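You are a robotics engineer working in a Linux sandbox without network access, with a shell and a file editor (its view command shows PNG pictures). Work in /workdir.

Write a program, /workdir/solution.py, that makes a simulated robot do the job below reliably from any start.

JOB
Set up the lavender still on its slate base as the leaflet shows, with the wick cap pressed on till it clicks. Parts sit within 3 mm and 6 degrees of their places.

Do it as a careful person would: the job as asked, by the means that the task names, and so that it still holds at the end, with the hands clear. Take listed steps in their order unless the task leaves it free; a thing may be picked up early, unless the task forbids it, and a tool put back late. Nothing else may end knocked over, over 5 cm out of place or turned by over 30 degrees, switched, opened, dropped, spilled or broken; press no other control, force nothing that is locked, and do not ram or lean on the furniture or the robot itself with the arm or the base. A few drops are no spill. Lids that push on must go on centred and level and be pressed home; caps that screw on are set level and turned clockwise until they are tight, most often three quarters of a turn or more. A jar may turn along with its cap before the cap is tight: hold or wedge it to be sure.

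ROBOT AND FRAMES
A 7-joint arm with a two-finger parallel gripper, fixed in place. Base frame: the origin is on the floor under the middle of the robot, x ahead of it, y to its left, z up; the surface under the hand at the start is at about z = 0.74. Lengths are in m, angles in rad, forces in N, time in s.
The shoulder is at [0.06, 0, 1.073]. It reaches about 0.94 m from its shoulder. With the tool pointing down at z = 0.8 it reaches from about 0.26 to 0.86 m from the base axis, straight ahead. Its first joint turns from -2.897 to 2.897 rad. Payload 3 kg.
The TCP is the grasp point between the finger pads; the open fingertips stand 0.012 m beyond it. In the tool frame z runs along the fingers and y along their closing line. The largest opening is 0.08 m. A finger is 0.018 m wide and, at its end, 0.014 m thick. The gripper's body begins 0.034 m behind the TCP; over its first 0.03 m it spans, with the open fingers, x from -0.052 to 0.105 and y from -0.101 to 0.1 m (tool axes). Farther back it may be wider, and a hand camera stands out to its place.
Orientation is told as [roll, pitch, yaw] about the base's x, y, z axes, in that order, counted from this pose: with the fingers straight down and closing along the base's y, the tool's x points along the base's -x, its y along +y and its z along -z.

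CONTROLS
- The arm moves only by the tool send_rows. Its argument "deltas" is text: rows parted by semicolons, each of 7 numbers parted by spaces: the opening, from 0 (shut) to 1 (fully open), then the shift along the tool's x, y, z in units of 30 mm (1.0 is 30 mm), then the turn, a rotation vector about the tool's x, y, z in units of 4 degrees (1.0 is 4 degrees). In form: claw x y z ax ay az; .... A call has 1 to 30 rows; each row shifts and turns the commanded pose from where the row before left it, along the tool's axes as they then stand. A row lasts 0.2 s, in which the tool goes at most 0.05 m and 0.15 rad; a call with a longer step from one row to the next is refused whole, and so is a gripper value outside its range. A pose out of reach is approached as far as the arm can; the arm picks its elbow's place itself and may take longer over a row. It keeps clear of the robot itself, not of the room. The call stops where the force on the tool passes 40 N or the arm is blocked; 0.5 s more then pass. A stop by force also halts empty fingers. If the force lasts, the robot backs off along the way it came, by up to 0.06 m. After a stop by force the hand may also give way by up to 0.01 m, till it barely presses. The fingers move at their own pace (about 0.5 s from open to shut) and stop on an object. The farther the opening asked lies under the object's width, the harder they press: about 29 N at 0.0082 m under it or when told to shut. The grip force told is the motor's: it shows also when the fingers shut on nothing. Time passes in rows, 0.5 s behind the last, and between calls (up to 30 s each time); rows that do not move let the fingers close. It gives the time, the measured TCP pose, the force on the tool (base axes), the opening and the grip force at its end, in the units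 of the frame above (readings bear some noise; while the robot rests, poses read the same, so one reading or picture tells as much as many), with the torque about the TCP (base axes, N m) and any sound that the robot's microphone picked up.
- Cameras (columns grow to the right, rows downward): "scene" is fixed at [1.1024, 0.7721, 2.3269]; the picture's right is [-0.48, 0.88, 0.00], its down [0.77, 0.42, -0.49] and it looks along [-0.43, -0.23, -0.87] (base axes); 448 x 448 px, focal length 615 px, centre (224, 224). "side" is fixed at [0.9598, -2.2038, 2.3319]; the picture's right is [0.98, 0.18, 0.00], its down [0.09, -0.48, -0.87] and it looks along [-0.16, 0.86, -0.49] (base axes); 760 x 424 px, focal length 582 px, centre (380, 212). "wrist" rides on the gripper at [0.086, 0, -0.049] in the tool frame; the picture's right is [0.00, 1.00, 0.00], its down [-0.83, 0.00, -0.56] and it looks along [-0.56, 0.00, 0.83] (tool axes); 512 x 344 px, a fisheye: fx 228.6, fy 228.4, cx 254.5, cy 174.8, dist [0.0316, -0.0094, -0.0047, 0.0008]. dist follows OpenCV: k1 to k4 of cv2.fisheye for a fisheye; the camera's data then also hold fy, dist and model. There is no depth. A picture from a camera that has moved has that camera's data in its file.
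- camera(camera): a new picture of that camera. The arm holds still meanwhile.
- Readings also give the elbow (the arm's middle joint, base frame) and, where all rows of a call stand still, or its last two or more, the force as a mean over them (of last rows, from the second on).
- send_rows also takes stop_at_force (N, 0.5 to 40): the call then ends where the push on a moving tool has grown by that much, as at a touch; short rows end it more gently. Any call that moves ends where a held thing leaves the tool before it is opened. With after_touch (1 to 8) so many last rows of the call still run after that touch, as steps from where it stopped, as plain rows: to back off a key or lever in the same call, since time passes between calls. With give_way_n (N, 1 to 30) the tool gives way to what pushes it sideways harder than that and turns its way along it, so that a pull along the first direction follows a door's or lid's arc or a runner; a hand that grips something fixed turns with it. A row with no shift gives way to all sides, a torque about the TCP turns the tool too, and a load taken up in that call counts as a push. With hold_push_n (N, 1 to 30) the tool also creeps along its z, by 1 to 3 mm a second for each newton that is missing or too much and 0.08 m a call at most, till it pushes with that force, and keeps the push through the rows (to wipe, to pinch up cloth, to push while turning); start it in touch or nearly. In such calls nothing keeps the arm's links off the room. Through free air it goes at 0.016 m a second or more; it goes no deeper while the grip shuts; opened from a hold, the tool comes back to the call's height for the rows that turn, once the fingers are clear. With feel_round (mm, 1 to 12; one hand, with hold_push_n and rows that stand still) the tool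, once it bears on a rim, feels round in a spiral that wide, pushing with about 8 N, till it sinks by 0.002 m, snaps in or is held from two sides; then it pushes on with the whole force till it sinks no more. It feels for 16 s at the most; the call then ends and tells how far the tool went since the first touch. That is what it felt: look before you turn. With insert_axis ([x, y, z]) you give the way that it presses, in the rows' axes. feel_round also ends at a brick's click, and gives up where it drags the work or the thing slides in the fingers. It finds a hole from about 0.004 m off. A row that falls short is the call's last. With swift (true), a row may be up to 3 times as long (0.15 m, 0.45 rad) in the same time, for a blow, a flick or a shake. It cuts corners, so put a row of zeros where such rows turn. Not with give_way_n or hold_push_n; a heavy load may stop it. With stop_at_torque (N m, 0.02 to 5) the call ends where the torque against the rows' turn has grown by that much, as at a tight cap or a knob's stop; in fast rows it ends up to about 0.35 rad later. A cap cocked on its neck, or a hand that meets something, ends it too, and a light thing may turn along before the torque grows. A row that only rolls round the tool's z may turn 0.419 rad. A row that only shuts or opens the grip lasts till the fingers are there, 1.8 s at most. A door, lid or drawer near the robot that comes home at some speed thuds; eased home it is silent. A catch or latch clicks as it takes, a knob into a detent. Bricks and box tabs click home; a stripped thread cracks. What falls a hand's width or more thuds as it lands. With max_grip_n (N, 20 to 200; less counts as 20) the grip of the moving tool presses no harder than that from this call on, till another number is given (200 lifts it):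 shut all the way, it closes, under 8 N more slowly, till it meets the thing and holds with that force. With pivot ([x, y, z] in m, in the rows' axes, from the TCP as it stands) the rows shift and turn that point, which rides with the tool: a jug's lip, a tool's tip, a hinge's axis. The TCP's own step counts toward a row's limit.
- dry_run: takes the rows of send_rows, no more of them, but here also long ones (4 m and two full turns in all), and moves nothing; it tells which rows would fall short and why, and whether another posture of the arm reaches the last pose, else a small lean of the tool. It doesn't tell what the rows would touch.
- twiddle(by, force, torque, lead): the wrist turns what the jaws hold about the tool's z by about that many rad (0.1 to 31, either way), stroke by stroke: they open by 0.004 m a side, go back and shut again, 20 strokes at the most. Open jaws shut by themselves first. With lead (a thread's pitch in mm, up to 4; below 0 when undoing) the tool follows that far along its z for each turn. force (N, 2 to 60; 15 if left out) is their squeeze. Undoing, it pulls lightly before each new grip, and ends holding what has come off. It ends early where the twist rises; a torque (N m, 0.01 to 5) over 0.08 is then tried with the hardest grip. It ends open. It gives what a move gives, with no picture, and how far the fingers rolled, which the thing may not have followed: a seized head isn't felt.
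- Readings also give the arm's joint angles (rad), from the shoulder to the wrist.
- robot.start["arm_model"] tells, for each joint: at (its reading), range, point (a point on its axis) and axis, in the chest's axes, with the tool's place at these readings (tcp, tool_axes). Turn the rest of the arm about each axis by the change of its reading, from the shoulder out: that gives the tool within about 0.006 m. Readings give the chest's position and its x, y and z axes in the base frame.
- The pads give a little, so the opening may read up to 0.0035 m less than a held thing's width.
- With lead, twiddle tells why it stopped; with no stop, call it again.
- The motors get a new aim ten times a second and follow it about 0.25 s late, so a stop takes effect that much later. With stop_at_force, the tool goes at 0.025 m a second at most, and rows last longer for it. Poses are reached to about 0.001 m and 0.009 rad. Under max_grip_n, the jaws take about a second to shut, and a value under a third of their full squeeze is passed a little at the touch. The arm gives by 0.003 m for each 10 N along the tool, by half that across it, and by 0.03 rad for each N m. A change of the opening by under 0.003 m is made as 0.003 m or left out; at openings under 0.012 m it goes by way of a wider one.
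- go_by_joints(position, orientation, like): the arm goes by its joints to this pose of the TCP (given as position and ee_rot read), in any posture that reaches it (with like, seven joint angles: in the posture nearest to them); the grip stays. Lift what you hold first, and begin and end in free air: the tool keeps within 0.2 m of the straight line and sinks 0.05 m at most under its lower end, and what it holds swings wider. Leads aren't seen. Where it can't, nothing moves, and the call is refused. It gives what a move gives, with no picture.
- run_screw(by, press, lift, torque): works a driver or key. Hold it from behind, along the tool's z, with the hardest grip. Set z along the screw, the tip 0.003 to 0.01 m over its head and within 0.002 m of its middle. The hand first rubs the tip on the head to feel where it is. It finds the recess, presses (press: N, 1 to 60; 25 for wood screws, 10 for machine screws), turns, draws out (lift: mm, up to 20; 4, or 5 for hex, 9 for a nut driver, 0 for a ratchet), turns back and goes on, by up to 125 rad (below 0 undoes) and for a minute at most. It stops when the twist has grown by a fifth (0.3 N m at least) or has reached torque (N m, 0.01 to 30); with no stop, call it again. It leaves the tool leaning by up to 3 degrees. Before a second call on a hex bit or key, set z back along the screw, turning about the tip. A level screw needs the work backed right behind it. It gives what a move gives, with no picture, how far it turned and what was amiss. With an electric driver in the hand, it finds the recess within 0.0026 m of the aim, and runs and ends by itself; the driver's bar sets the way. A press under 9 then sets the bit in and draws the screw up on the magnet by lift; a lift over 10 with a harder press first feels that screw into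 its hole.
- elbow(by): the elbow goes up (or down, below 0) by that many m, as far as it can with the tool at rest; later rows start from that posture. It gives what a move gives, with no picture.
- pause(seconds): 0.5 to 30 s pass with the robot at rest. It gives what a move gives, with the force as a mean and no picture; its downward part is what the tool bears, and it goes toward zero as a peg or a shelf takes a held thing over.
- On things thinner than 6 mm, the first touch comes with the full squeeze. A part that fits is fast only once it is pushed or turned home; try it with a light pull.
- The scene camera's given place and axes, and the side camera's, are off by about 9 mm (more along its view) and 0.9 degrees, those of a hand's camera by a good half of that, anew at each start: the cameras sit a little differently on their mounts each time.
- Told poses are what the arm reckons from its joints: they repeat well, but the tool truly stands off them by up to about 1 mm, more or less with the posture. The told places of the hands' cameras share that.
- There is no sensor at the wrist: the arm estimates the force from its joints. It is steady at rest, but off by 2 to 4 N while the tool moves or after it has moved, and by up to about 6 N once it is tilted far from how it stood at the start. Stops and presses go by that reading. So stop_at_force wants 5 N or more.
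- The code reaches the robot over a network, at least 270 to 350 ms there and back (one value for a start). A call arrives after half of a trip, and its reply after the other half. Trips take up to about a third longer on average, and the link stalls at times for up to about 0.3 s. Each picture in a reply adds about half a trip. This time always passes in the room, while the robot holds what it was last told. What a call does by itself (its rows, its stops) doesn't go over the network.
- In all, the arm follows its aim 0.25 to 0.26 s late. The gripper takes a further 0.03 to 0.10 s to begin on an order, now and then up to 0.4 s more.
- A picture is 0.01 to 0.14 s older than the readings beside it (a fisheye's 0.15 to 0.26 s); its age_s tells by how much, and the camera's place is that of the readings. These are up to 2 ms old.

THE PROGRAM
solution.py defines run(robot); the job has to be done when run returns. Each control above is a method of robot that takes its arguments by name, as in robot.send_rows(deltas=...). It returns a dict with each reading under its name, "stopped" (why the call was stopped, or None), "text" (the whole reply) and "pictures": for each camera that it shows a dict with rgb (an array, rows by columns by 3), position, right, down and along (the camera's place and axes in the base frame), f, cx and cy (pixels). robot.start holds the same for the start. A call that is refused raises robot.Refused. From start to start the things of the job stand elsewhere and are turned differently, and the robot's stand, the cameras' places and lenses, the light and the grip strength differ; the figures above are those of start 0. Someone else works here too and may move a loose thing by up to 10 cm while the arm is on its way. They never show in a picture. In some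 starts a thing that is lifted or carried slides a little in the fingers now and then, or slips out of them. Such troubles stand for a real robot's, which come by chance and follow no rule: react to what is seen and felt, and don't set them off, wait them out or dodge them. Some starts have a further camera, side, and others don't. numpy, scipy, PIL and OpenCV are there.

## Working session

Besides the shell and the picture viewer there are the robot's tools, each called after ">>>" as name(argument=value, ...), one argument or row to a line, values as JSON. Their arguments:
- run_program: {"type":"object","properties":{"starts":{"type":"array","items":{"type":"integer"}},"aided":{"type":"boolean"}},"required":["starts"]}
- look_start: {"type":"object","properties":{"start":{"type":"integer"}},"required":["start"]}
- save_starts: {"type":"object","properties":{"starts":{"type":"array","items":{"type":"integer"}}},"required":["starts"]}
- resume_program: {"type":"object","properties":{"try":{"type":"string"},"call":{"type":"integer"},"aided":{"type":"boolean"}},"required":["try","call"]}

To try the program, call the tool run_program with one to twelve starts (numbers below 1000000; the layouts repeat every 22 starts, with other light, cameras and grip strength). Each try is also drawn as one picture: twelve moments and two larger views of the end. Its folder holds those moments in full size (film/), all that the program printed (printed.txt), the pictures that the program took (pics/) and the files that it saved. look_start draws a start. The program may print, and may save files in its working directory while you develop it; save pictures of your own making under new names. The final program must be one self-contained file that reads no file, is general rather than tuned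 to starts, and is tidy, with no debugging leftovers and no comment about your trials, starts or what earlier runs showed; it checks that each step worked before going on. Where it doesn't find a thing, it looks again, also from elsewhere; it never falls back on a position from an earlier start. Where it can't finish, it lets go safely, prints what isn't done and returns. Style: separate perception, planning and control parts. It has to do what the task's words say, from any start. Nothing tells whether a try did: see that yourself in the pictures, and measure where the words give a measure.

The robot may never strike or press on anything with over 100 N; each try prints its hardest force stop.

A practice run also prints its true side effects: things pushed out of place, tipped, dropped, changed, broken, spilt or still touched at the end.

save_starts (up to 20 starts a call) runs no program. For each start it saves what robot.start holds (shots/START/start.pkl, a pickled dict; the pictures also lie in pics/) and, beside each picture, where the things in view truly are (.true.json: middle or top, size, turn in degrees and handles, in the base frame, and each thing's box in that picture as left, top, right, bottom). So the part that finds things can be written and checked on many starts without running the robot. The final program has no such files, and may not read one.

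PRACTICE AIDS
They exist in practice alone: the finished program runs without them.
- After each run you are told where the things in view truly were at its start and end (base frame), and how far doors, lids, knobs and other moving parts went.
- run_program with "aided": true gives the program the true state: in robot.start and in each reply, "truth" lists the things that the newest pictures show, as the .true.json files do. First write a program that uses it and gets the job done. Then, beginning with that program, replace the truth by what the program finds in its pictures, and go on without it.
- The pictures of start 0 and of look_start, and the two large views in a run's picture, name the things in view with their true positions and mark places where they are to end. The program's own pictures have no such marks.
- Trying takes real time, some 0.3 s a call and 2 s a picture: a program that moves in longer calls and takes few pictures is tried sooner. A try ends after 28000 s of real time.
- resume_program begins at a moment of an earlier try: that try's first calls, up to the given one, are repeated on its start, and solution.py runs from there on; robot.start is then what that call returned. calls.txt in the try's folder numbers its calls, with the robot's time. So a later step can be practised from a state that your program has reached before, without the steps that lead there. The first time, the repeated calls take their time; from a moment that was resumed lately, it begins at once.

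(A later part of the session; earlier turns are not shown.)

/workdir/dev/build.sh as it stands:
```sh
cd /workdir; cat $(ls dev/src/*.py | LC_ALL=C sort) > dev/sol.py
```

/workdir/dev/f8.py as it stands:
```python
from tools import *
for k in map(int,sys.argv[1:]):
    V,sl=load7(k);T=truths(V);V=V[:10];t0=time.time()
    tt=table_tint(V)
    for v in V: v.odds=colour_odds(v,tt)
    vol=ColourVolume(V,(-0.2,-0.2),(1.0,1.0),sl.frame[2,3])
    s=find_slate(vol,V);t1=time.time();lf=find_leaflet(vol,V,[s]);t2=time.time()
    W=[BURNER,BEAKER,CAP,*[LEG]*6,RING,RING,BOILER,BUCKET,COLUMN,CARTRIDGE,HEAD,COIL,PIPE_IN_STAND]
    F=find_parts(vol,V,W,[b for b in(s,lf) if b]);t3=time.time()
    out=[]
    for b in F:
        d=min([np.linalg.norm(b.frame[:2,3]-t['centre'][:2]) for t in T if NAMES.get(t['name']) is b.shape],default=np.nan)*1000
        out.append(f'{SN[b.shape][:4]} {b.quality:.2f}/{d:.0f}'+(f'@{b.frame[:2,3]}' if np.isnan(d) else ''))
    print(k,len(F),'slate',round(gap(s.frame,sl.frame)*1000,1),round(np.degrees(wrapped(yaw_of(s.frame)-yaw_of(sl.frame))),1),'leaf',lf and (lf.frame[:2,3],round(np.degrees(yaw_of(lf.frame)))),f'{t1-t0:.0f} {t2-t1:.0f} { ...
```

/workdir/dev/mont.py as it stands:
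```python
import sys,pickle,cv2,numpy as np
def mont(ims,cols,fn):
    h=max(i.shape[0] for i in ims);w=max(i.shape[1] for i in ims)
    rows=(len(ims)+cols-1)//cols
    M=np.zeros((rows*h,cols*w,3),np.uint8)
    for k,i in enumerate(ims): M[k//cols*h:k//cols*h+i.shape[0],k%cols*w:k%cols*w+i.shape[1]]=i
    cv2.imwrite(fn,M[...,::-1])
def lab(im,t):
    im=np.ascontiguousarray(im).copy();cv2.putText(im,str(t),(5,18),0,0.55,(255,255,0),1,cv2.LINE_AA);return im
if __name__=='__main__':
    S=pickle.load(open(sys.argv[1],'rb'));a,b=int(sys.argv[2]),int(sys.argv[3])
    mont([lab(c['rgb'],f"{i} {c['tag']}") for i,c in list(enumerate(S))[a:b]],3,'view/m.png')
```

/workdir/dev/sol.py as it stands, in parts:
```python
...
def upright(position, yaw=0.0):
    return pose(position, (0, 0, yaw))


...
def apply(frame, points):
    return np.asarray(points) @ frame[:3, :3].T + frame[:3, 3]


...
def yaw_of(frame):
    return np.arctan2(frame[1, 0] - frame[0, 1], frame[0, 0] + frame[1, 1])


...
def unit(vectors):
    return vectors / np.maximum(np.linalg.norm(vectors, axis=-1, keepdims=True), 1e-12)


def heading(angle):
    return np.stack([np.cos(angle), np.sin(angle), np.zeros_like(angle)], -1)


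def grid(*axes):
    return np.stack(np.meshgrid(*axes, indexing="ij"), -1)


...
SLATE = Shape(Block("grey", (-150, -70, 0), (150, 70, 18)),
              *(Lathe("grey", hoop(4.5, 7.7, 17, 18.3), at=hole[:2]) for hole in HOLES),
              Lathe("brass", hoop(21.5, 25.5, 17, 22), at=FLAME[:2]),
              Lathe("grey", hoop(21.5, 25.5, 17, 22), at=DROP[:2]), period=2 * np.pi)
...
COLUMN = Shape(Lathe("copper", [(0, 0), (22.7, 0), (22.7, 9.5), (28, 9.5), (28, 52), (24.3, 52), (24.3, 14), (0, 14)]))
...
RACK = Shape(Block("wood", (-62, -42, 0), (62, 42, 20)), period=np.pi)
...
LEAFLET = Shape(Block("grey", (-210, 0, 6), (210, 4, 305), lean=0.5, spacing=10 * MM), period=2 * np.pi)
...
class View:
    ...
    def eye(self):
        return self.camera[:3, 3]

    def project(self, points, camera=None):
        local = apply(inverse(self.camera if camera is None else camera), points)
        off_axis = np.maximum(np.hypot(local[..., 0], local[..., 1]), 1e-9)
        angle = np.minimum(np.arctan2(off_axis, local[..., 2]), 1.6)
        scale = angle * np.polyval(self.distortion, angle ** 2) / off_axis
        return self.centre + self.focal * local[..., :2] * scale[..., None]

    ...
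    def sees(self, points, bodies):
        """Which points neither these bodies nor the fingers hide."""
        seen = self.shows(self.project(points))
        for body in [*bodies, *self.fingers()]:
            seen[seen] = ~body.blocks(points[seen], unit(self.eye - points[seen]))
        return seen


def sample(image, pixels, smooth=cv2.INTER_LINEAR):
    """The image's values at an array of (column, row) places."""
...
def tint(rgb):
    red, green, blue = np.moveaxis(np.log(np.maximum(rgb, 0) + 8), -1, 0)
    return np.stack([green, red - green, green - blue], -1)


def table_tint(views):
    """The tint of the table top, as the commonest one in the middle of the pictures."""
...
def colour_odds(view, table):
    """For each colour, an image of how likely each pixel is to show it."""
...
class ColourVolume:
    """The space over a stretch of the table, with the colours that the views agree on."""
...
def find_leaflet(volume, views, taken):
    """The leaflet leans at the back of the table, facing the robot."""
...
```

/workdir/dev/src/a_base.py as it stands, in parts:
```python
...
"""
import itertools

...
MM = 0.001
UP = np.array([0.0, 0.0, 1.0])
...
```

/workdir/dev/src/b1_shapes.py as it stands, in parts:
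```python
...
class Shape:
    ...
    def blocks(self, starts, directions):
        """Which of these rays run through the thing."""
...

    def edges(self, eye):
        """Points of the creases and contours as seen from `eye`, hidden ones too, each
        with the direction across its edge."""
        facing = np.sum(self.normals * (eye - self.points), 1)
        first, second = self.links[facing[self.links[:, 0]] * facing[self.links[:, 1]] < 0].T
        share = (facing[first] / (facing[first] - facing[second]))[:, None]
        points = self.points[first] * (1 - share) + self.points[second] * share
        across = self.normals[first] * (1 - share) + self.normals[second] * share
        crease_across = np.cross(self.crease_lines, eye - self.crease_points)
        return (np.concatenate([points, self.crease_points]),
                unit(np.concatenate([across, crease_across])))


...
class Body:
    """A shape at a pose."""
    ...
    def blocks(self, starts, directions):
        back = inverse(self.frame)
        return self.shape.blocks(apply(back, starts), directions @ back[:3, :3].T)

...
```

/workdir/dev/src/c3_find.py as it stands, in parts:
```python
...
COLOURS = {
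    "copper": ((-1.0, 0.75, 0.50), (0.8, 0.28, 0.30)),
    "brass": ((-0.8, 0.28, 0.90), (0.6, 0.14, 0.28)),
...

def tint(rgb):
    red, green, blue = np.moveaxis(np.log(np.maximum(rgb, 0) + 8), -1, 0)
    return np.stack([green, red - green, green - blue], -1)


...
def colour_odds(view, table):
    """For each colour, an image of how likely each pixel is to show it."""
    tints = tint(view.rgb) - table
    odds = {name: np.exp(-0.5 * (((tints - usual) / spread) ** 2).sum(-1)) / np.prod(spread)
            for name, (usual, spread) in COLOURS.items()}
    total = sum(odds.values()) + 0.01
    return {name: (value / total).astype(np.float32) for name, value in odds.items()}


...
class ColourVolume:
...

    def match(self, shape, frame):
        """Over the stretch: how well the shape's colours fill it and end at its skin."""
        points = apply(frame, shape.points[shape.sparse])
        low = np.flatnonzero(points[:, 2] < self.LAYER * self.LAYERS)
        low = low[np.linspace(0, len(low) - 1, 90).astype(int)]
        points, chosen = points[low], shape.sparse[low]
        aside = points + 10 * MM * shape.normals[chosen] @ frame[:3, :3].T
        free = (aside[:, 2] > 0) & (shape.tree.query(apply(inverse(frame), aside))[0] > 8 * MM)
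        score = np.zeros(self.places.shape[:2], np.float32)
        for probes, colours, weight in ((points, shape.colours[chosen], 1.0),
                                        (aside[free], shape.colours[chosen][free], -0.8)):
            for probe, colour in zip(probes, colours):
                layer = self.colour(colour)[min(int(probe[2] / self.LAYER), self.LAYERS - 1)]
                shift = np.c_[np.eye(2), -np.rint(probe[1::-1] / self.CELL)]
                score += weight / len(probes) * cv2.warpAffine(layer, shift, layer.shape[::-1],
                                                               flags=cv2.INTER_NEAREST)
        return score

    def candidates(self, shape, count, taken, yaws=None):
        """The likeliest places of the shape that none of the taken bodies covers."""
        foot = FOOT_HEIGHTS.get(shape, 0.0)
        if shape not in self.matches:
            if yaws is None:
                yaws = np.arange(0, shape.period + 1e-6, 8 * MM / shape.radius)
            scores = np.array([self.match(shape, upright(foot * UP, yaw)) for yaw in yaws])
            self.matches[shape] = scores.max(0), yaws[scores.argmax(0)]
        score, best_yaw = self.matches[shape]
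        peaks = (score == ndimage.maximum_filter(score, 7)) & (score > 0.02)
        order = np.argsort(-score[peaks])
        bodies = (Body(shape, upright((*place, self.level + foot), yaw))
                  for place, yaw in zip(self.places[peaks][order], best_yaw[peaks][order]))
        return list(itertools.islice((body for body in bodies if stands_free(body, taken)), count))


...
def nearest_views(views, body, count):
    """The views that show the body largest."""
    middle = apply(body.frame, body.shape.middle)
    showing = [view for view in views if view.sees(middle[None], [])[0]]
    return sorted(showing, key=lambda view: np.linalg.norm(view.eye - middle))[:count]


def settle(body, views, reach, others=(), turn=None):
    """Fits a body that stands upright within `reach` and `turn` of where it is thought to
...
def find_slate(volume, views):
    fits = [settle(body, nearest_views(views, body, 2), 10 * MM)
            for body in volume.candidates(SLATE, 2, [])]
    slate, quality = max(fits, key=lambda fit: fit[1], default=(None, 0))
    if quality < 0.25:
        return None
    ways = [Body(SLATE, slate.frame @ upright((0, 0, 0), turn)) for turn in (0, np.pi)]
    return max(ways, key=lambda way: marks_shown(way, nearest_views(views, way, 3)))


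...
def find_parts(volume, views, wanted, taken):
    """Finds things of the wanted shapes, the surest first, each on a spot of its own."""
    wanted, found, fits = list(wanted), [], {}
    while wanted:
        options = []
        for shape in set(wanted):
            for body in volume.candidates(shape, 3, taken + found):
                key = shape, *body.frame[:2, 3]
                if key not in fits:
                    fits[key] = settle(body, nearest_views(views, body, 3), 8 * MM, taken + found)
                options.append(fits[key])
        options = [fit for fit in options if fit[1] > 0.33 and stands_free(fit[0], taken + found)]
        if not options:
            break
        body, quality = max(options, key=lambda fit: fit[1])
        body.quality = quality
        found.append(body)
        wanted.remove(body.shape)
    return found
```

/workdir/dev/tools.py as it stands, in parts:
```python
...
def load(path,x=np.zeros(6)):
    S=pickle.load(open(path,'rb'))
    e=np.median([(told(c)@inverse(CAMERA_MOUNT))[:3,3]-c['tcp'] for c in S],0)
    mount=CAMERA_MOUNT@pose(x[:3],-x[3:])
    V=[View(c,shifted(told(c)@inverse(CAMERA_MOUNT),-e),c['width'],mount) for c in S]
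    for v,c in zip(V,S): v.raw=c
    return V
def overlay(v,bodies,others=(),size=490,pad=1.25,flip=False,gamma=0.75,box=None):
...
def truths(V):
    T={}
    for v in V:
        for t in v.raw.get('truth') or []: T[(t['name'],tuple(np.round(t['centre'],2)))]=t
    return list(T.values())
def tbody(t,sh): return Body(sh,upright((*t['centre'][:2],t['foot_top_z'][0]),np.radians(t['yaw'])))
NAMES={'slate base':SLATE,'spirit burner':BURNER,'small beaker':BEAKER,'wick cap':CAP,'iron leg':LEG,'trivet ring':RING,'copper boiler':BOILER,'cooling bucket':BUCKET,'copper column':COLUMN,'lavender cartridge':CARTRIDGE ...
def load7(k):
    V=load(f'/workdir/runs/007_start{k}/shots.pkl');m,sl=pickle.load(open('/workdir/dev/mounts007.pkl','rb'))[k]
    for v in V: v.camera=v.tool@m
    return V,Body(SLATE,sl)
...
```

View /workdir/view/m.png

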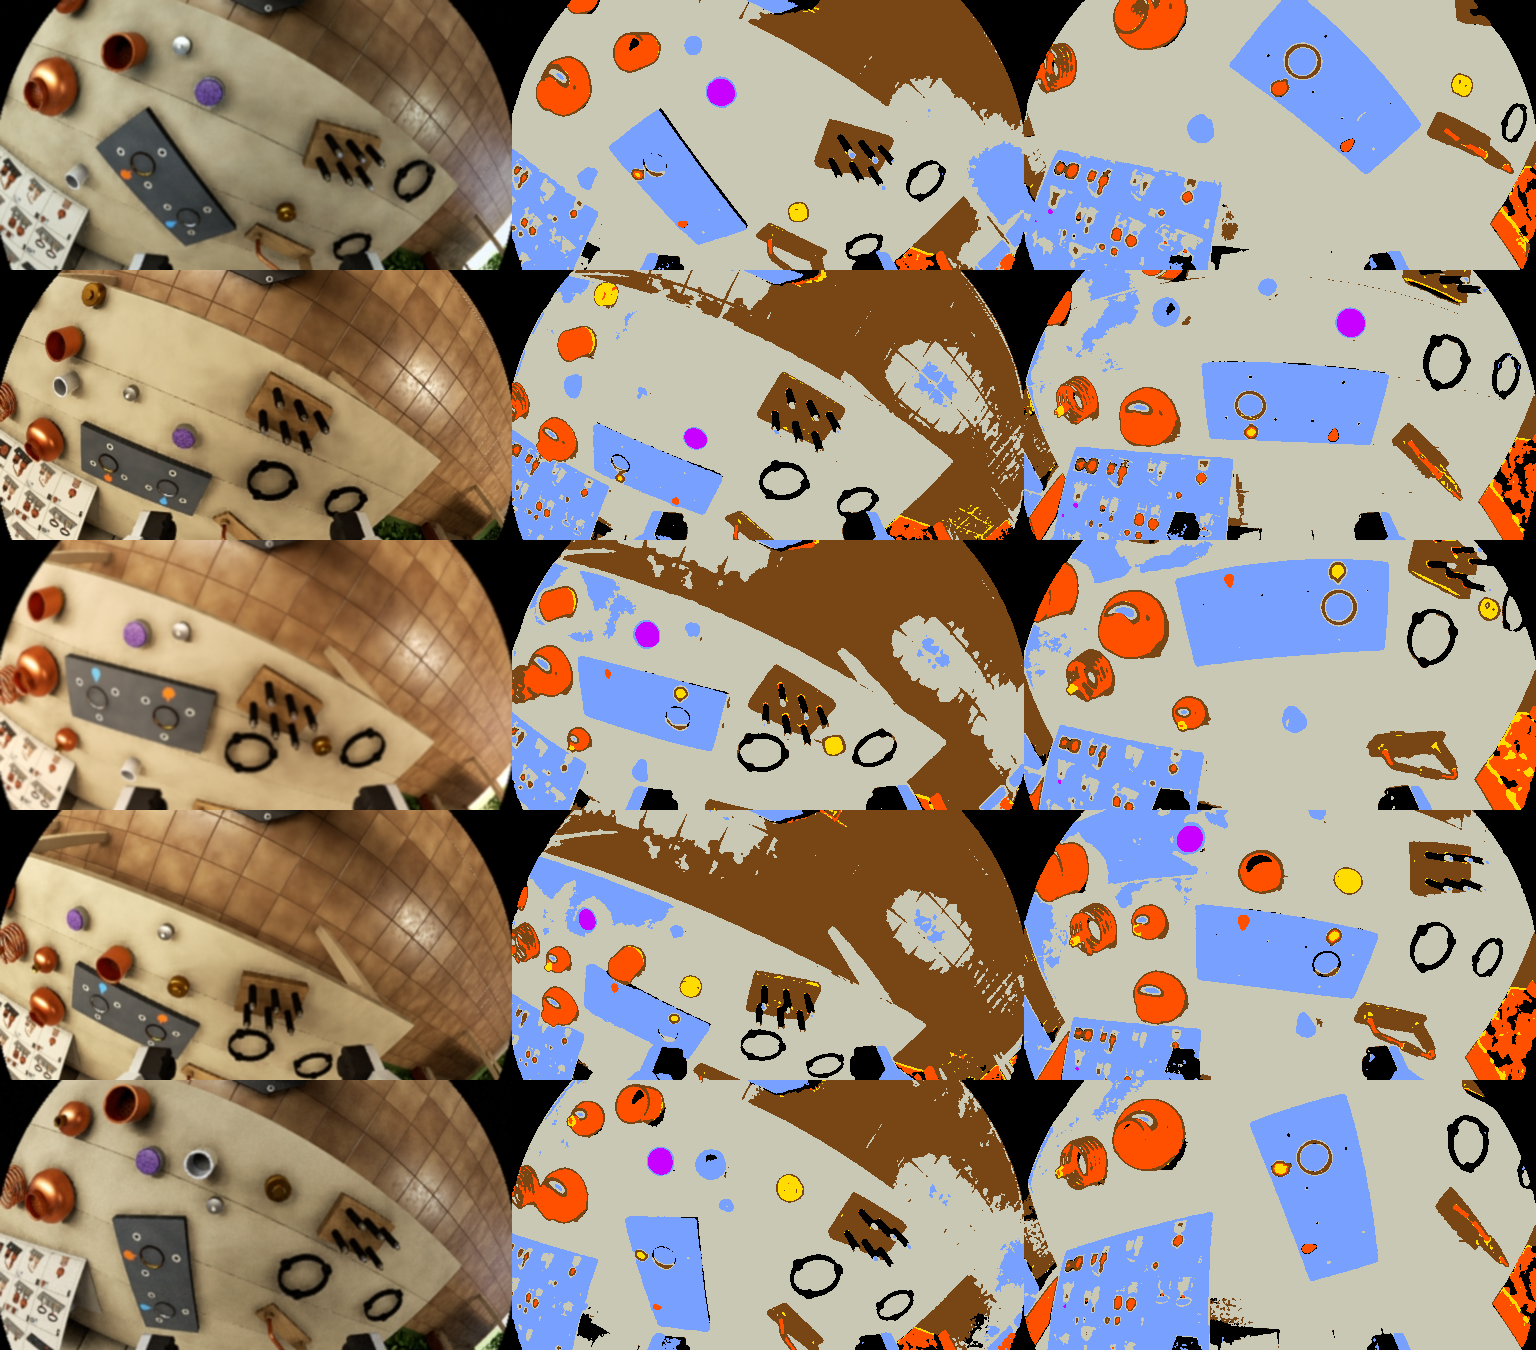

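```bash
cd /workdir; cat > dev/f10.py <<'E'
from tools import *
V,sl=load7(1)
for i,v in enumerate(V): print(i,[(t['name'][:9],t['centre'][:2],t['yaw']) for t in v.raw['truth'] if t['name'] in('slate base','copper column')])
for k in (2,4,5,7):
    V,sl=load7(k);V=V[:10]
    tt=table_tint(V)
    P=grid(np.arange(0.4,0.75,0.005),np.radians(np.arange(10,85,.5)));P=P[...,:1]*heading(P[...,1])+[0.06,0,0.74];P=P.reshape(-1,3)
    c=np.concatenate([sample(v.rgb,v.project(P[v.sees(P,[])])) for v in V]);t=tint(c)-tt;c=c[(np.abs(t[:,1:])<0.15).all(1)&(t[:,0]>-0.8)]
    for K in(1e9,400,320,280):
        l=np.log((c+8)/(1-c/K));o=[]
        for g in range(70,230,25):
            s=(c[:,1]>g)&(c[:,1]<g+25);o.append(np.median(l[s,1]-l[s,2]) if s.sum()>100 else np.nan)
        print(k,K,np.array(o))
E
python dev/f10.py
```

```text
0 [('slate bas', [0.401, 0.514], 99.0), ('copper co', [0.338, 0.259], 64.0)]
1 [('slate bas', [0.401, 0.514], 99.0), ('copper co', [0.338, 0.259], 64.0)]
2 [('slate bas', [0.401, 0.514], 99.0), ('copper co', [0.338, 0.259], 64.0)]
3 [('slate bas', [0.401, 0.514], 99.0), ('copper co', [0.338, 0.259], 64.0)]
4 [('slate bas', [0.401, 0.514], 99.0), ('copper co', [0.338, 0.259], 64.0)]
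5 [('slate bas', [0.401, 0.514], 99.0), ('copper co', [0.338, 0.259], 64.0)]
6 [('slate bas', [0.401, 0.514], 99.0), ('copper co', [0.338, 0.259], 64.0)]
7 [('slate bas', [0.401, 0.514], 99.0), ('copper co', [0.338, 0.259], 64.0)]
8 [('slate bas', [0.401, 0.514], 99.0), ('copper co', [0.338, 0.259], 64.0)]
9 [('slate bas', [0.401, 0.514], 99.0), ('copper co', [0.338, 0.259], 64.0)]
10 [('slate bas', [0.401, 0.514], 99.0), ('copper co', [0.338, 0.259], 64.0)]
11 [('slate bas', [0.401, 0.514], 99.0), ('copper co', [0.338, 0.259], 64.0)]
12 [('slate bas', [0.401, 0.514], 99.0), ('copper co', [0.338, 0.259], 64.0)]
13 [('slate bas', [0.401, 0.514], 99.0), ('copper co', [0.338, 0.259], 64.0)]
14 [('slate bas', [0.401, 0.514], 99.0), ('copper co', [0.338, 0.259], 64.0)]
15 [('slate bas', [0.401, 0.514], 99.0), ('copper co', [0.338, 0.259], 64.0)]
2 1000000000.0 [0.35 0.35 0.34 0.31 0.28 0.24  nan]
2 400 [0.44 0.46 0.48 0.48 0.47 0.44  nan]
2 320 [0.46 0.5  0.53 0.56 0.57 0.56  nan]
2 280 [0.49 0.53 0.58 0.63 0.66 0.69  nan]
4 1000000000.0 [0.34 0.35 0.34 0.32 0.29 0.24 0.19]
4 400 [0.42 0.46 0.49 0.5  0.48 0.44 0.39]
4 320 [0.44 0.5  0.55 0.58 0.58 0.57 0.54]
4 280 [0.46 0.53 0.59 0.65 0.69 0.71 0.73]
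5 1000000000.0 [0.36 0.35 0.34 0.32 0.29 0.25 0.21]
5 400 [0.44 0.47 0.48 0.49 0.5  0.47 0.45]
5 320 [0.47 0.51 0.54 0.57 0.6  0.6  0.62]
5 280 [0.49 0.54 0.59 0.64 0.7  0.75 0.85]
7 1000000000.0 [0.23 0.22 0.21 0.19 0.15 0.31  nan]
7 400 [0.28 0.3  0.31 0.29 0.27 0.56  nan]
7 320 [0.3  0.32 0.35 0.34 0.32 0.71  nan]
7 280 [0.32 0.35 0.38 0.39 0.38 0.88  nan]
```

```bash
cd /workdir; python - <<'E'
p='dev/src/c3_find.py';s=open(p).read()
s=s.replace("""    red, green, blue = np.moveaxis(np.log(np.maximum(rgb, 0) + 8), -1, 0)
""","""    \"\"\"The cubic term undoes the camera's flattening of highlights.\"\"\"
    red, green, blue = np.moveaxis(np.log(np.maximum(rgb, 0) + 8) + 0.7 * (rgb / 255) ** 3, -1, 0)
""")
open(p,'w').write(s)
E
sh dev/build.sh; sed -i 's/for K in(1e9,400,320,280)/for K in(0.5,0.7,0.9)/; s/l=np.log((c+8)\/(1-c\/K))/l=np.log(c+8)+K*(c\/255)**3/; /^for i,v in enumerate/d' dev/f10.py; python dev/f10.py
cat > dev/f4.py <<'E'
from tools import *
import collections
D=collections.defaultdict(list)
for k in range(10):
    V,sl=load7(k);tt=table_tint(V[:10])
    P=grid(np.arange(0.42,0.72,0.01),np.radians(np.arange(15,85,1.)));P=P[...,:1]*heading(P[...,1])+[0.06,0,0.74];P=P.reshape(-1,3)
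    T=truths(V[:10])
    B=[(t['name'],tbody(t,NAMES[t['name']])) for t in T if t['name'] in NAMES and t['name'] not in('trivet ring','cooling coil')]
    legs=[b for n,b in B if n=='iron leg']
    if len(legs)==6: B.append(('rack',Body(RACK,upright((*np.mean([b.frame[:2,3] for b in legs],0),0.74),yaw_of(legs[0].frame)))))
    for v in V[:10]:
        for n,b in B:
            i=np.arange(0,len(b.shape.points),7);p=apply(b.frame,b.shape.points[i]);nn=b.shape.normals[i]@b.frame[:3,:3].T
            ok=(nn*unit(v.eye-p)).sum(1)>0.5;ok[ok]=v.sees(p[ok],[q for _,q in B])
            if ok.sum():
                c=tint(sample(v.rgb,v.project(p[ok])))-tt
                for col in set(b.shape.colours[i][ok]): D[n,col].append(c[b.shape.colours[i][ok]==col])
        D['table',''].append(tint(sample(v.rgb,v.project(P[v.sees(P,[q for _,q in B])])))-tt)
for key,c in sorted(D.items()):
    c=np.concatenate(c);print(f'{key[0]:20}{key[1]:7}',*[np.percentile(c[:,j],[10,25,50,75,90]) for j in range(3)])
E
python dev/f4.py
```

```text
2 0.5 [0.37 0.37 0.38 0.39 0.38 0.37  nan]
2 0.7 [0.38 0.39 0.4  0.42 0.43 0.42  nan]
2 0.9 [0.38 0.4  0.42 0.45 0.47 0.47  nan]
4 0.5 [ nan 0.39 0.4  0.4  0.4  0.37 0.34]
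4 0.7 [ nan 0.4  0.42 0.43 0.44 0.43 0.4 ]
4 0.9 [ nan 0.41 0.44 0.47 0.48 0.48 0.46]
5 0.5 [0.4  0.38 0.39 0.4  0.4  0.39 0.39]
5 0.7 [0.41 0.4  0.41 0.43 0.45 0.45 0.46]
5 0.9 [0.42 0.41 0.43 0.46 0.49 0.51 0.53]
7 0.5 [0.24 0.24 0.25 0.24 0.22  nan  nan]
7 0.7 [0.24 0.25 0.26 0.26 0.24  nan  nan]
7 0.9 [0.25 0.26 0.28 0.28 0.27  nan  nan]
cooling bucket      copper  [-2.56 -1.85 -1.24 -0.8  -0.1 ] [0.36 0.72 0.89 1.33 1.62] [0.01 0.23 0.46 0.65 0.78]
copper boiler       copper  [-1.85 -1.45 -1.19 -0.94 -0.4 ] [0.51 0.65 0.72 0.78 0.94] [0.17 0.34 0.47 0.61 0.7 ]
copper column       copper  [-2.78 -2.48 -1.81 -1.12 -0.84] [0.39 0.59 0.76 0.94 1.5 ] [-0.1   0.06  0.24  0.45  0.65]
iron leg            black   [-2.9  -2.75 -2.45 -1.72 -1.15] [-0.06 -0.01  0.06  0.15  0.21] [-0.25 -0.16 -0.05  0.07  0.19]
iron leg            grey    [-1.46 -0.99 -0.65 -0.38 -0.18] [-0.1  -0.07 -0.05 -0.02  0.01] [-0.26 -0.19 -0.13 -0.07 -0.02]
lavender cartridge  grey    [-0.97 -0.8  -0.65 -0.51 -0.31] [-0.08 -0.06 -0.03  0.02  0.06] [-0.53 -0.39 -0.22 -0.08 -0.04]
lavender cartridge  purple  [-1.17 -1.   -0.84 -0.7  -0.57] [0.11 0.18 0.22 0.24 0.25] [-1.08 -1.05 -1.01 -0.92 -0.69]
onion head          brass   [-2.02 -1.62 -1.23 -0.82 -0.28] [0.09 0.21 0.39 0.58 0.73] [0.16 0.35 0.57 0.78 0.94]
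onion head          copper  [-1.51 -1.34 -1.13 -0.74 -0.03] [0.38 0.6  0.7  0.76 0.79] [0.24 0.36 0.5  0.64 0.73]
rack                wood    [-1.27 -1.06 -0.85 -0.65 -0.5 ] [0.09 0.15 0.17 0.19 0.21] [0.08 0.16 0.2  0.23 0.28]
slate base          brass   [-1.79 -1.55 -1.31 -1.04 -0.72] [-0.13 -0.09 -0.03  0.05  0.1 ] [-0.3  -0.25 -0.14  0.07  0.2 ]
slate base          grey    [-1.19 -0.95 -0.77 -0.5  -0.12] [-0.2  -0.19 -0.17 -0.14 -0.1 ] [-0.34 -0.32 -0.29 -0.24 -0.19]
small beaker        grey    [-1.04 -0.67 -0.24  0.12  0.36] [-0.16 -0.14 -0.12 -0.08 -0.06] [-0.29 -0.27 -0.23 -0.18 -0.12]
spirit burner       brass   [-1.58 -1.38 -1.09 -0.79 -0.5 ] [0.12 0.2  0.28 0.32 0.38] [0.3  0.59 0.85 1.02 1.17]
swan neck pipe      copper  [-1.5  -1.25 -0.93 -0.59 -0.33] [0.26 0.33 0.44 0.54 0.67] [0.09 0.18 0.28 0.41 0.58]
swan neck pipe      wood    [-1.06 -0.86 -0.68 -0.46 -0.29] [0.1  0.16 0.18 0.21 0.27] [0.1  0.18 0.22 0.29 0.36]
table                       [-0.64 -0.28 -0.02  0.2   0.35] [-0.03 -0.02 -0.    0.01  0.04] [-0.04 -0.02  0.    0.02  0.04]
wick cap            grey    [-0.6  -0.42 -0.07  0.41  0.68] [-0.13 -0.11 -0.09 -0.07 -0.04] [-0.3  -0.24 -0.18 -0.14 -0.1 ]
```

```bash
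cd /workdir; python - <<'E'
p='dev/src/c3_find.py';s=open(p).read()
s=s.replace("0.7 * (rgb / 255) ** 3","0.55 * (rgb / 255) ** 3")
a=s.index('    "copper": ((');b=s.index('}\n\n\ndef tint')
s=s[:a]+'''    "copper": ((-1.2, 0.78, 0.42), (0.8, 0.28, 0.28)),
    "brass": ((-1.1, 0.28, 0.82), (0.6, 0.14, 0.28)),
    "purple": ((-0.8, 0.22, -0.92), (0.5, 0.14, 0.22)),
    "black": ((-2.3, 0.07, -0.03), (0.6, 0.16, 0.22)),
    "grey": ((-0.4, -0.11, -0.22), (0.7, 0.07, 0.09)),
    "wood": ((-0.8, 0.18, 0.21), (0.45, 0.07, 0.09)),
    "table": ((-0.1, 0.00, 0.00), (0.45, 0.035, 0.04)),
'''+s[b:]
s=s.replace("sum(odds.values()) + 0.01","sum(odds.values()) + 0.1")
a=s.index('    def match');b=s.index('    def candidates')
s=s[:a]+'''    def match(self, shape, frame):
        """Over the stretch: how well the shape's colours fill it and end at its skin."""
        inside, outside = shape.probes()
        score = np.zeros(self.places.shape[:2], np.float32)
        for (points, colours), weight in ((inside, 1.0), (outside, -0.8)):
            for point, colour in zip(apply(frame, points), colours):
                layer = self.colour(colour)[np.clip(int(point[2] / self.LAYER), 0, self.LAYERS - 1)]
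                shift = np.c_[np.eye(2), -np.rint(point[1::-1] / self.CELL)]
                score += weight / len(points) * cv2.warpAffine(layer, shift, layer.shape[::-1],
                                                               flags=cv2.INTER_NEAREST)
        return score

'''+s[b:]
s=s.replace("""        peaks = (score == ndimage.maximum_filter(score, 7)) & (score > 0.02)
""","""        near_table = ndimage.uniform_filter(self.colour("table")[0], 60) > 0.1
        peaks = (score == ndimage.maximum_filter(score, 7)) & (score > 0.01) & near_table
""")
s=s.replace("for body in volume.candidates(shape, 3, taken + found):","for body in volume.candidates(shape, 12 if shape.radius < 25 * MM else 3, taken + found):")
s=s.replace("""    fits = [settle(body, nearest_views(views, body, 2), 10 * MM)
            for body in volume.candidates(SLATE, 2, [])]""","""    fits = [settle(body, nearest_views(views, body, 2), 16 * MM)
            for body in volume.candidates(SLATE, 3, [])]""")
open(p,'w').write(s)
p='dev/src/b1_shapes.py';s=open(p).read()
s=s.replace("""    def edges(self, eye):""","""    @functools.cache
    def probes(self):
        \"\"\"Points on the lower part of the skin, most on what shows from above, and points
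        just off it; each with the skin's colour.\"\"\"
        points, normals = self.points[self.sparse], self.normals[self.sparse]
        open_above = ~self.blocks(points + MM * normals, np.broadcast_to(UP + 1e-6, points.shape))
        weights = np.cumsum((0.25 + normals[:, 2].clip(-0.25)) * open_above * (points[:, 2] < 0.12))
        chosen = np.searchsorted(weights, np.linspace(0, weights[-1], 82)[1:-1])
        colours = self.colours[self.sparse][chosen]
        aside = points[chosen] + 10 * MM * normals[chosen]
        free = self.tree.query(aside)[0] > 8 * MM
        return (points[chosen], colours), (aside[free], colours[free])

    def edges(self, eye):""")
open(p,'w').write(s)
p='dev/src/a_base.py';s=open(p).read()
s=s.replace("import itertools","import functools\nimport itertools")
open(p,'w').write(s)
E
sh dev/build.sh; (python dev/f8.py 0 1 2 3 4 > /tmp/a.txt 2>&1 &  python dev/f8.py 5 6 7 8 9 > /tmp/b.txt 2>&1; wait); cat /tmp/a.txt /tmp/b.txt
```

```text
0 18 slate 0.4 0.1 leaf (array([0.82, 0.35]), -47) 6 1 13s
    RING 0.91/4 RING 0.89/3 BOIL 0.82/1 CART 0.81/1 LEG 0.80/1 HEAD 0.80/1 LEG 0.80/1 PIPE 0.80/nan@[0.4  0.79] BEAK 0.78/1 LEG 0.78/1 BURN 0.78/1 LEG 0.77/1 CAP 0.77/nan@[0.21 0.58] LEG 0.75/1 LEG 0.74/1 COLU 0.74/1 BUCK 0.67/1 COIL 0.65/nan@[0.72 0.3 ]
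1 18 slate 0.4 -0.0 leaf (array([0.77, 0.34]), -54) 6 1 13s
    RING 0.88/4 HEAD 0.88/1 BURN 0.86/2 BOIL 0.85/0 CAP 0.80/nan@[0.26 0.29] RING 0.80/4 CART 0.79/1 LEG 0.79/1 COLU 0.75/1 LEG 0.75/0 LEG 0.75/1 LEG 0.74/1 LEG 0.74/0 PIPE 0.73/nan@[0.23 0.75] BEAK 0.72/1 LEG 0.65/1 BUCK 0.63/0 COIL 0.62/nan@[0.71 0.1 ]
2 18 slate 0.2 0.1 leaf (array([0.81, 0.38]), -44) 6 2 14s
    RING 0.93/5 RING 0.92/3 LEG 0.87/2 BOIL 0.87/1 HEAD 0.84/1 CART 0.84/2 CAP 0.83/nan@[0.41 0.36] BEAK 0.82/0 LEG 0.81/1 LEG 0.80/1 PIPE 0.80/2 BURN 0.79/1 LEG 0.79/2 LEG 0.79/1 COLU 0.78/1 LEG 0.75/1 BUCK 0.68/2 COIL 0.65/2
3 18 slate 0.2 0.1 leaf (array([0.77, 0.42]), -54) 5 1 13s
    BOIL 0.88/0 RING 0.85/2 HEAD 0.83/1 CART 0.82/2 BURN 0.76/1 LEG 0.75/1 LEG 0.75/0 PIPE 0.74/2 LEG 0.72/1 COLU 0.70/0 BEAK 0.70/2 LEG 0.68/2 LEG 0.67/1 LEG 0.65/0 CAP 0.64/nan@[0.59 0.5 ] BUCK 0.63/0 RING 0.61/4 COIL 0.52/1
4 18 slate 0.5 0.1 leaf (array([0.88, 0.39]), -51) 6 1 14s
    BOIL 0.87/1 CART 0.86/0 RING 0.85/4 HEAD 0.85/1 RING 0.85/2 BURN 0.85/1 PIPE 0.84/nan@[0.42 0.83] COLU 0.79/1 LEG 0.77/1 LEG 0.77/1 LEG 0.75/0 CAP 0.74/nan@[0.29 0.36] BEAK 0.74/2 LEG 0.73/1 LEG 0.68/1 BUCK 0.68/1 LEG 0.66/1 COIL 0.63/nan@[0.77 0.26]
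5 18 slate 0.4 0.1 leaf (array([0.92, 0.39]), -53) 6 1 13s
    RING 0.91/3 RING 0.91/3 HEAD 0.87/1 BOIL 0.85/1 BURN 0.85/0 LEG 0.84/0 PIPE 0.83/nan@[0.45 0.82] CAP 0.83/nan@[0.34 0.39] CART 0.81/0 COLU 0.80/0 LEG 0.79/1 LEG 0.78/1 LEG 0.78/0 LEG 0.78/1 LEG 0.77/1 BEAK 0.76/1 BUCK 0.69/1 COIL 0.64/nan@[0.74 0.24]
6 18 slate 0.2 0.1 leaf (array([0.8 , 0.43]), -43) 6 1 14s
    RING 0.90/3 RING 0.90/4 BOIL 0.86/1 BURN 0.85/1 LEG 0.84/1 HEAD 0.83/1 PIPE 0.82/1 BEAK 0.81/1 CART 0.81/1 LEG 0.81/1 LEG 0.81/1 CAP 0.80/1 LEG 0.80/1 LEG 0.79/0 LEG 0.78/1 COLU 0.71/1 BUCK 0.65/1 COIL 0.56/2
7 18 slate 0.5 0.2 leaf (array([0.79, 0.36]), -45) 5 2 11s
    RING 0.91/3 RING 0.91/4 BURN 0.88/1 HEAD 0.87/1 PIPE 0.87/nan@[0.34 0.74] BOIL 0.86/1 BEAK 0.85/2 CAP 0.83/nan@[0.2 0.4] LEG 0.81/1 CART 0.81/1 LEG 0.80/1 LEG 0.80/1 LEG 0.76/1 LEG 0.76/1 LEG 0.75/1 COLU 0.75/1 COIL 0.69/nan@[0.81 0.22] BUCK 0.65/1
8 18 slate 0.3 0.0 leaf (array([0.77, 0.31]), -32) 5 2 13s
    RING 0.86/3 HEAD 0.83/1 BURN 0.83/0 BEAK 0.78/0 CART 0.77/0 BOIL 0.74/1 LEG 0.74/0 PIPE 0.73/nan@[0.23 0.76] LEG 0.72/1 LEG 0.71/0 CAP 0.70/nan@[0.27 0.42] LEG 0.70/1 LEG 0.69/1 LEG 0.66/1 RING 0.61/4 BUCK 0.59/1 COIL 0.53/nan@[0.69 0.18] COLU 0.43/351
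9 18 slate 0.2 0.1 leaf (array([0.86, 0.43]), -50) 6 1 13s
    RING 0.90/4 RING 0.88/3 BOIL 0.87/0 BURN 0.84/1 PIPE 0.83/nan@[0.36 0.84] BEAK 0.83/1 LEG 0.83/0 HEAD 0.83/0 CAP 0.80/nan@[0.31 0.48] CART 0.79/1 LEG 0.77/1 LEG 0.74/0 LEG 0.73/1 LEG 0.71/0 BUCK 0.69/0 LEG 0.69/0 COLU 0.67/1 COIL 0.64/nan@[0.68 0.5 ]
```

```bash
cd /workdir; cat > dev/f11.py <<'E'
from tools import *
ims=[]
for k in (8,1,3,5):
    V,sl=load7(k);T=truths(V);V=V[:10]
    tt=table_tint(V)
    for v in V: v.odds=colour_odds(v,tt)
    vol=ColourVolume(V,(-0.2,-0.2),(1.0,1.0),sl.frame[2,3])
    if k==8:
        t=[t for t in T if t['name']=='copper column'][0];b=tbody(t,COLUMN);print(t['centre'])
        for c in vol.candidates(COLUMN,10,[sl]): r,q=settle(c,nearest_views(V,c,3),0.008);print(c.frame[:2,3]*1000,r.frame[:2,3]*1000,round(q,2))
    for c in vol.candidates(LEAFLET,6,[sl],np.arange(-1.5,0,0.04)):
        r,q=settle(c,nearest_views(V,c,3),0.04,turn=0.06);print(k,c.frame[:2,3],round(np.degrees(yaw_of(c.frame))),r.frame[:2,3],round(np.degrees(yaw_of(r.frame))),round(q,2))
    lf=find_leaflet(vol,V,[sl]);ims+=[overlay(V[i],[lf],size=400,box=(256,200,200)) for i in(2,7,8)]
mont([ims[k] for j in range(3) for k in range(j,len(ims),3)],len(ims)//3,'view/m.png')
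E
python dev/f11.py
```

```text
[0.321, 0.22, 0.766]
[428. 180.] [428.23 180.52] 0.4
[544. 252.] [550.93 246.64] 0.43
[568. 288.] [567.03 279.36] 0.45
[604.  20.] [611.78  18.53] 0.28
[648.  -8.] [649.29 -10.83] 0.29
[632. -20.] [637.1  -19.86] 0.28
[672. 192.] [670.85 191.41] 0.43
[648.  20.] [642.98  14.55] 0.25
[612. 272.] [603.43 270.35] 0.33
[320. 216.] [320.42 219.61] 0.59
8 [0.79 0.29] -26 [0.77 0.31] -32 0.75
8 [0.77 0.32] -26 [0.77 0.31] -30 0.55
8 [0.83 0.27] -26 [0.87 0.26] -31 0.57
8 [0.74 0.33] -24 [0.78 0.32] -28 0.38
8 [0.71 0.34] -26 [0.68 0.36] -30 0.38
8 [0.96 0.2 ] -1 [0.99 0.2 ] -2 0.29
1 [0.81 0.31] -49 [0.78 0.33] -54 0.69
1 [0.78 0.35] -49 [0.77 0.34] -54 0.85
1 [0.81 0.35] -61 [0.77 0.34] -58 0.53
1 [0.82 0.27] -45 [0.83 0.29] -48 0.41
1 [0.84 0.27] -45 [0.86 0.26] -47 0.4
1 [0.88 0.2 ] -49 [0.9  0.17] -54 0.55
3 [0.78 0.41] -47 [0.77 0.41] -51 0.45
3 [0.78 0.42] -49 [0.77 0.42] -54 0.82
3 [0.8  0.38] -45 [0.77 0.4 ] -49 0.41
3 [0.81 0.43] -61 [0.77 0.42] -56 0.54
3 [0.78 0.54] -72 [0.76 0.51] -74 0.38
3 [0.77 0.6 ] -77 [0.81 0.61] -74 0.35
5 [0.87 0.54] -84 [0.86 0.5 ] -87 0.31
5 [0.87 0.5 ] -77 [0.89 0.46] -73 0.33
5 [0.87 0.52] -79 [0.87 0.48] -82 0.32
5 [0.88 0.37] -56 [0.92 0.39] -53 0.4
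5 [0.83 0.4 ] -42 [0.86 0.39] -45 0.29
5 [0.8  0.42] -33 [0.8  0.43] -30 0.25
```

```bash
cd /workdir; grep '^go' runs/007_start3/printed.txt | sed 's/F \[.*\] w/w/' | cut -c1-170; python - <<'E'
import pickle
s=pickle.load(open('shots/3/start.pkl','rb'))
print(s.keys());m=s['arm_model']
for k,v in m.items(): print(k,v)
print(s['joint angles'],s['chest position'])
E
```

```text
go [0.2054 0.4619 1.06  ] err [0.2 0.2 0.2] [0. 0. 0.] w 0.08 0.1 j [1.253, -0.175, 0.012, 2.299, 0.002, 1.018, 1.264] t 1.5
go [0.48 0.   1.04] err [-0.4 -0.5  0.8] [0.11 0.   0.  ] w 0.08 0.0 j [0.787, -0.48, -0.75, 2.512, -0.375, 1.026, 0.297] t 5.3
go [0.4437 0.1708 1.04  ] err [-0.4  1.6 -0.6] [-0.26 -0.12  0.01] w 0.08 0.1 j [1.03, -0.414, -0.583, 2.519, -0.274, 0.993, 0.22] t 7.7
go [0.341  0.3121 1.04  ] err [ 0.1 -0.4  0.5] [ 0.19  0.21 -0.1 ] w 0.08 0.1 j [1.267, -0.384, -0.417, 2.524, -0.178, 0.979, 0.141] t 10.4
go [0.1898 0.3994 1.04  ] err [ 0.1 -1.1 -0.2] [-0.04 -0.11  0.08] w 0.08 0.2 j [1.503, -0.361, -0.239, 2.529, -0.103, 0.967, 0.08] t 13.0
go [0.0161 0.4177 1.04  ] err [-0.4  0.1  0.1] [-0.02 -0.4  -0.09] w 0.08 0.0 j [1.733, -0.347, -0.052, 2.524, -0.03, 0.967, 0.026] t 15.5
go [0.0384 0.6196 1.04  ] err [ 0.4  0.2 -0.5] [0.15 0.52 0.19] w 0.08 0.0 j [1.709, 0.243, -0.115, 1.834, 0.042, 1.063, -0.031] t 18.4
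go [0.2721 0.5826 1.04  ] err [ 0.  -0.8  0.5] [ 0.15  0.07 -0.27] w 0.08 0.1 j [1.51, 0.25, -0.312, 1.836, 0.089, 1.066, -0.054] t 21.0
go [0.4749 0.4607 1.04  ] err [0.  0.8 1.2] [-0.33  0.06  0.19] w 0.08 0.1 j [1.239, 0.269, -0.438, 1.82, 0.122, 1.084, -0.084] t 23.6
go [0.6173 0.2718 1.04  ] err [-0.1  1.3  0.6] [ 0.13 -0.26  0.01] w 0.08 0.0 j [1.026, 0.291, -0.627, 1.831, 0.192, 1.077, -0.124] t 27.0
go [0.6785 0.0432 1.04  ] err [-0.2 -1.3  0.8] [ 0.05  0.18 -0.1 ] w 0.08 0.0 j [0.778, 0.33, -0.789, 1.824, 0.264, 1.098, -0.175] t 29.8
go [0.3978 0.4229 1.    ] err [-0.1 -0.8 -1.7] [ 0.02 -0.16  0.24] w 0.08 0.0 j [1.225, 0.066, -0.332, 2.19, 0.024, 0.888, -0.023] t 34.5
go [0.4103 0.4386 0.9   ] err [0.1 0.4 0.1] [-0.16 -0.04 -0.28] w 0.08 0.1 j [1.398, 0.325, -0.504, 2.169, 0.237, 0.7, 1.243] t 38.5
go [0.429 0.462 0.9  ] err [ 0.2 -0.6  0.2] [-0.18  0.14  0.52] w 0.08 0.0 j [1.121, 0.543, -0.258, 1.726, 0.127, 1.246, -0.094] t 43.9
go [0.3978 0.4229 0.9   ] err [-0.2  0.5  0.4] [ 0.38 -0.16 -0.26] w 0.08 0.0 j [1.173, 0.202, -0.264, 2.363, 0.122, 0.426, -0.082] t 47.6
go [0.429 0.462 0.9  ] err [-0.1 -0.7 -0.3] [-0.08  0.08  0.01] w 0.08 0.2 j [0.939, 0.356, -0.045, 2.063, 0.024, 0.726, -1.518] t 53.0
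go [0.429 0.462 0.9  ] err [0.2 0.2 0.2] [-0.09 -0.24  0.42] w 0.08 0.0 j [0.754, 0.36, 0.147, 2.063, -0.086, 0.723, -2.95] t 58.4
go [0.429 0.462 0.92 ] err [-0.6 -0.7 -0.6] [0.08 0.08 0.27] w 0.08 0.0 j [0.738, 0.469, 0.168, 1.782, -0.035, 1.192, -2.986] t 61.8
dict_keys(['stopped', 'text', 'clock', 'position', 'ee_rot', 'contact_force', 'wrist_torque', 'gripper_width', 'gripper_force', 'joint angles', 'elbow', 'chest position', 'chest axes', 'pictures', 'arm_model'])
at [1.2535, -0.17628, 0.01169, 2.2965, 0.00262, 1.02084, 1.26432]
range [[-2.86234, 2.86234], [-1.72788, 1.72788], [-2.86234, 2.86234], [0.10472, 3.03687], [-2.86234, 2.86234], [-0.57596, 3.12414], [-3.64774, 2.07694]]
point [[0.06, 0.0, 0.0], [0.06, 0.0, 0.0], [0.0427, -0.0527, 0.3111], [0.0671, 0.0248, 0.3256], [0.1789, 0.3781, 0.1954], [0.1789, 0.3781, 0.1954], [0.2055, 0.462, 0.0884]]
axis [[0.0, 0.0, 1.0], [-0.9501, 0.312, 0.0], [-0.0547, -0.1666, 0.9845], [-0.9536, 0.301, -0.0021], [0.2577, 0.8129, -0.5222], [-0.9532, 0.3023, 0.0001], [0.0, 0.0005, -1.0]]
slides [False, False, False, False, False, False, False]
tcp [0.2055, 0.4621, -0.0116]
tool_axes [[-1.0, 0.0006, 0.0], [0.0006, 1.0, 0.0005], [0.0, 0.0005, -1.0]]
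[1.253, -0.176, 0.012, 2.297, 0.002, 1.021, 1.264] [-0.0001, 0.0, 1.0729]
```

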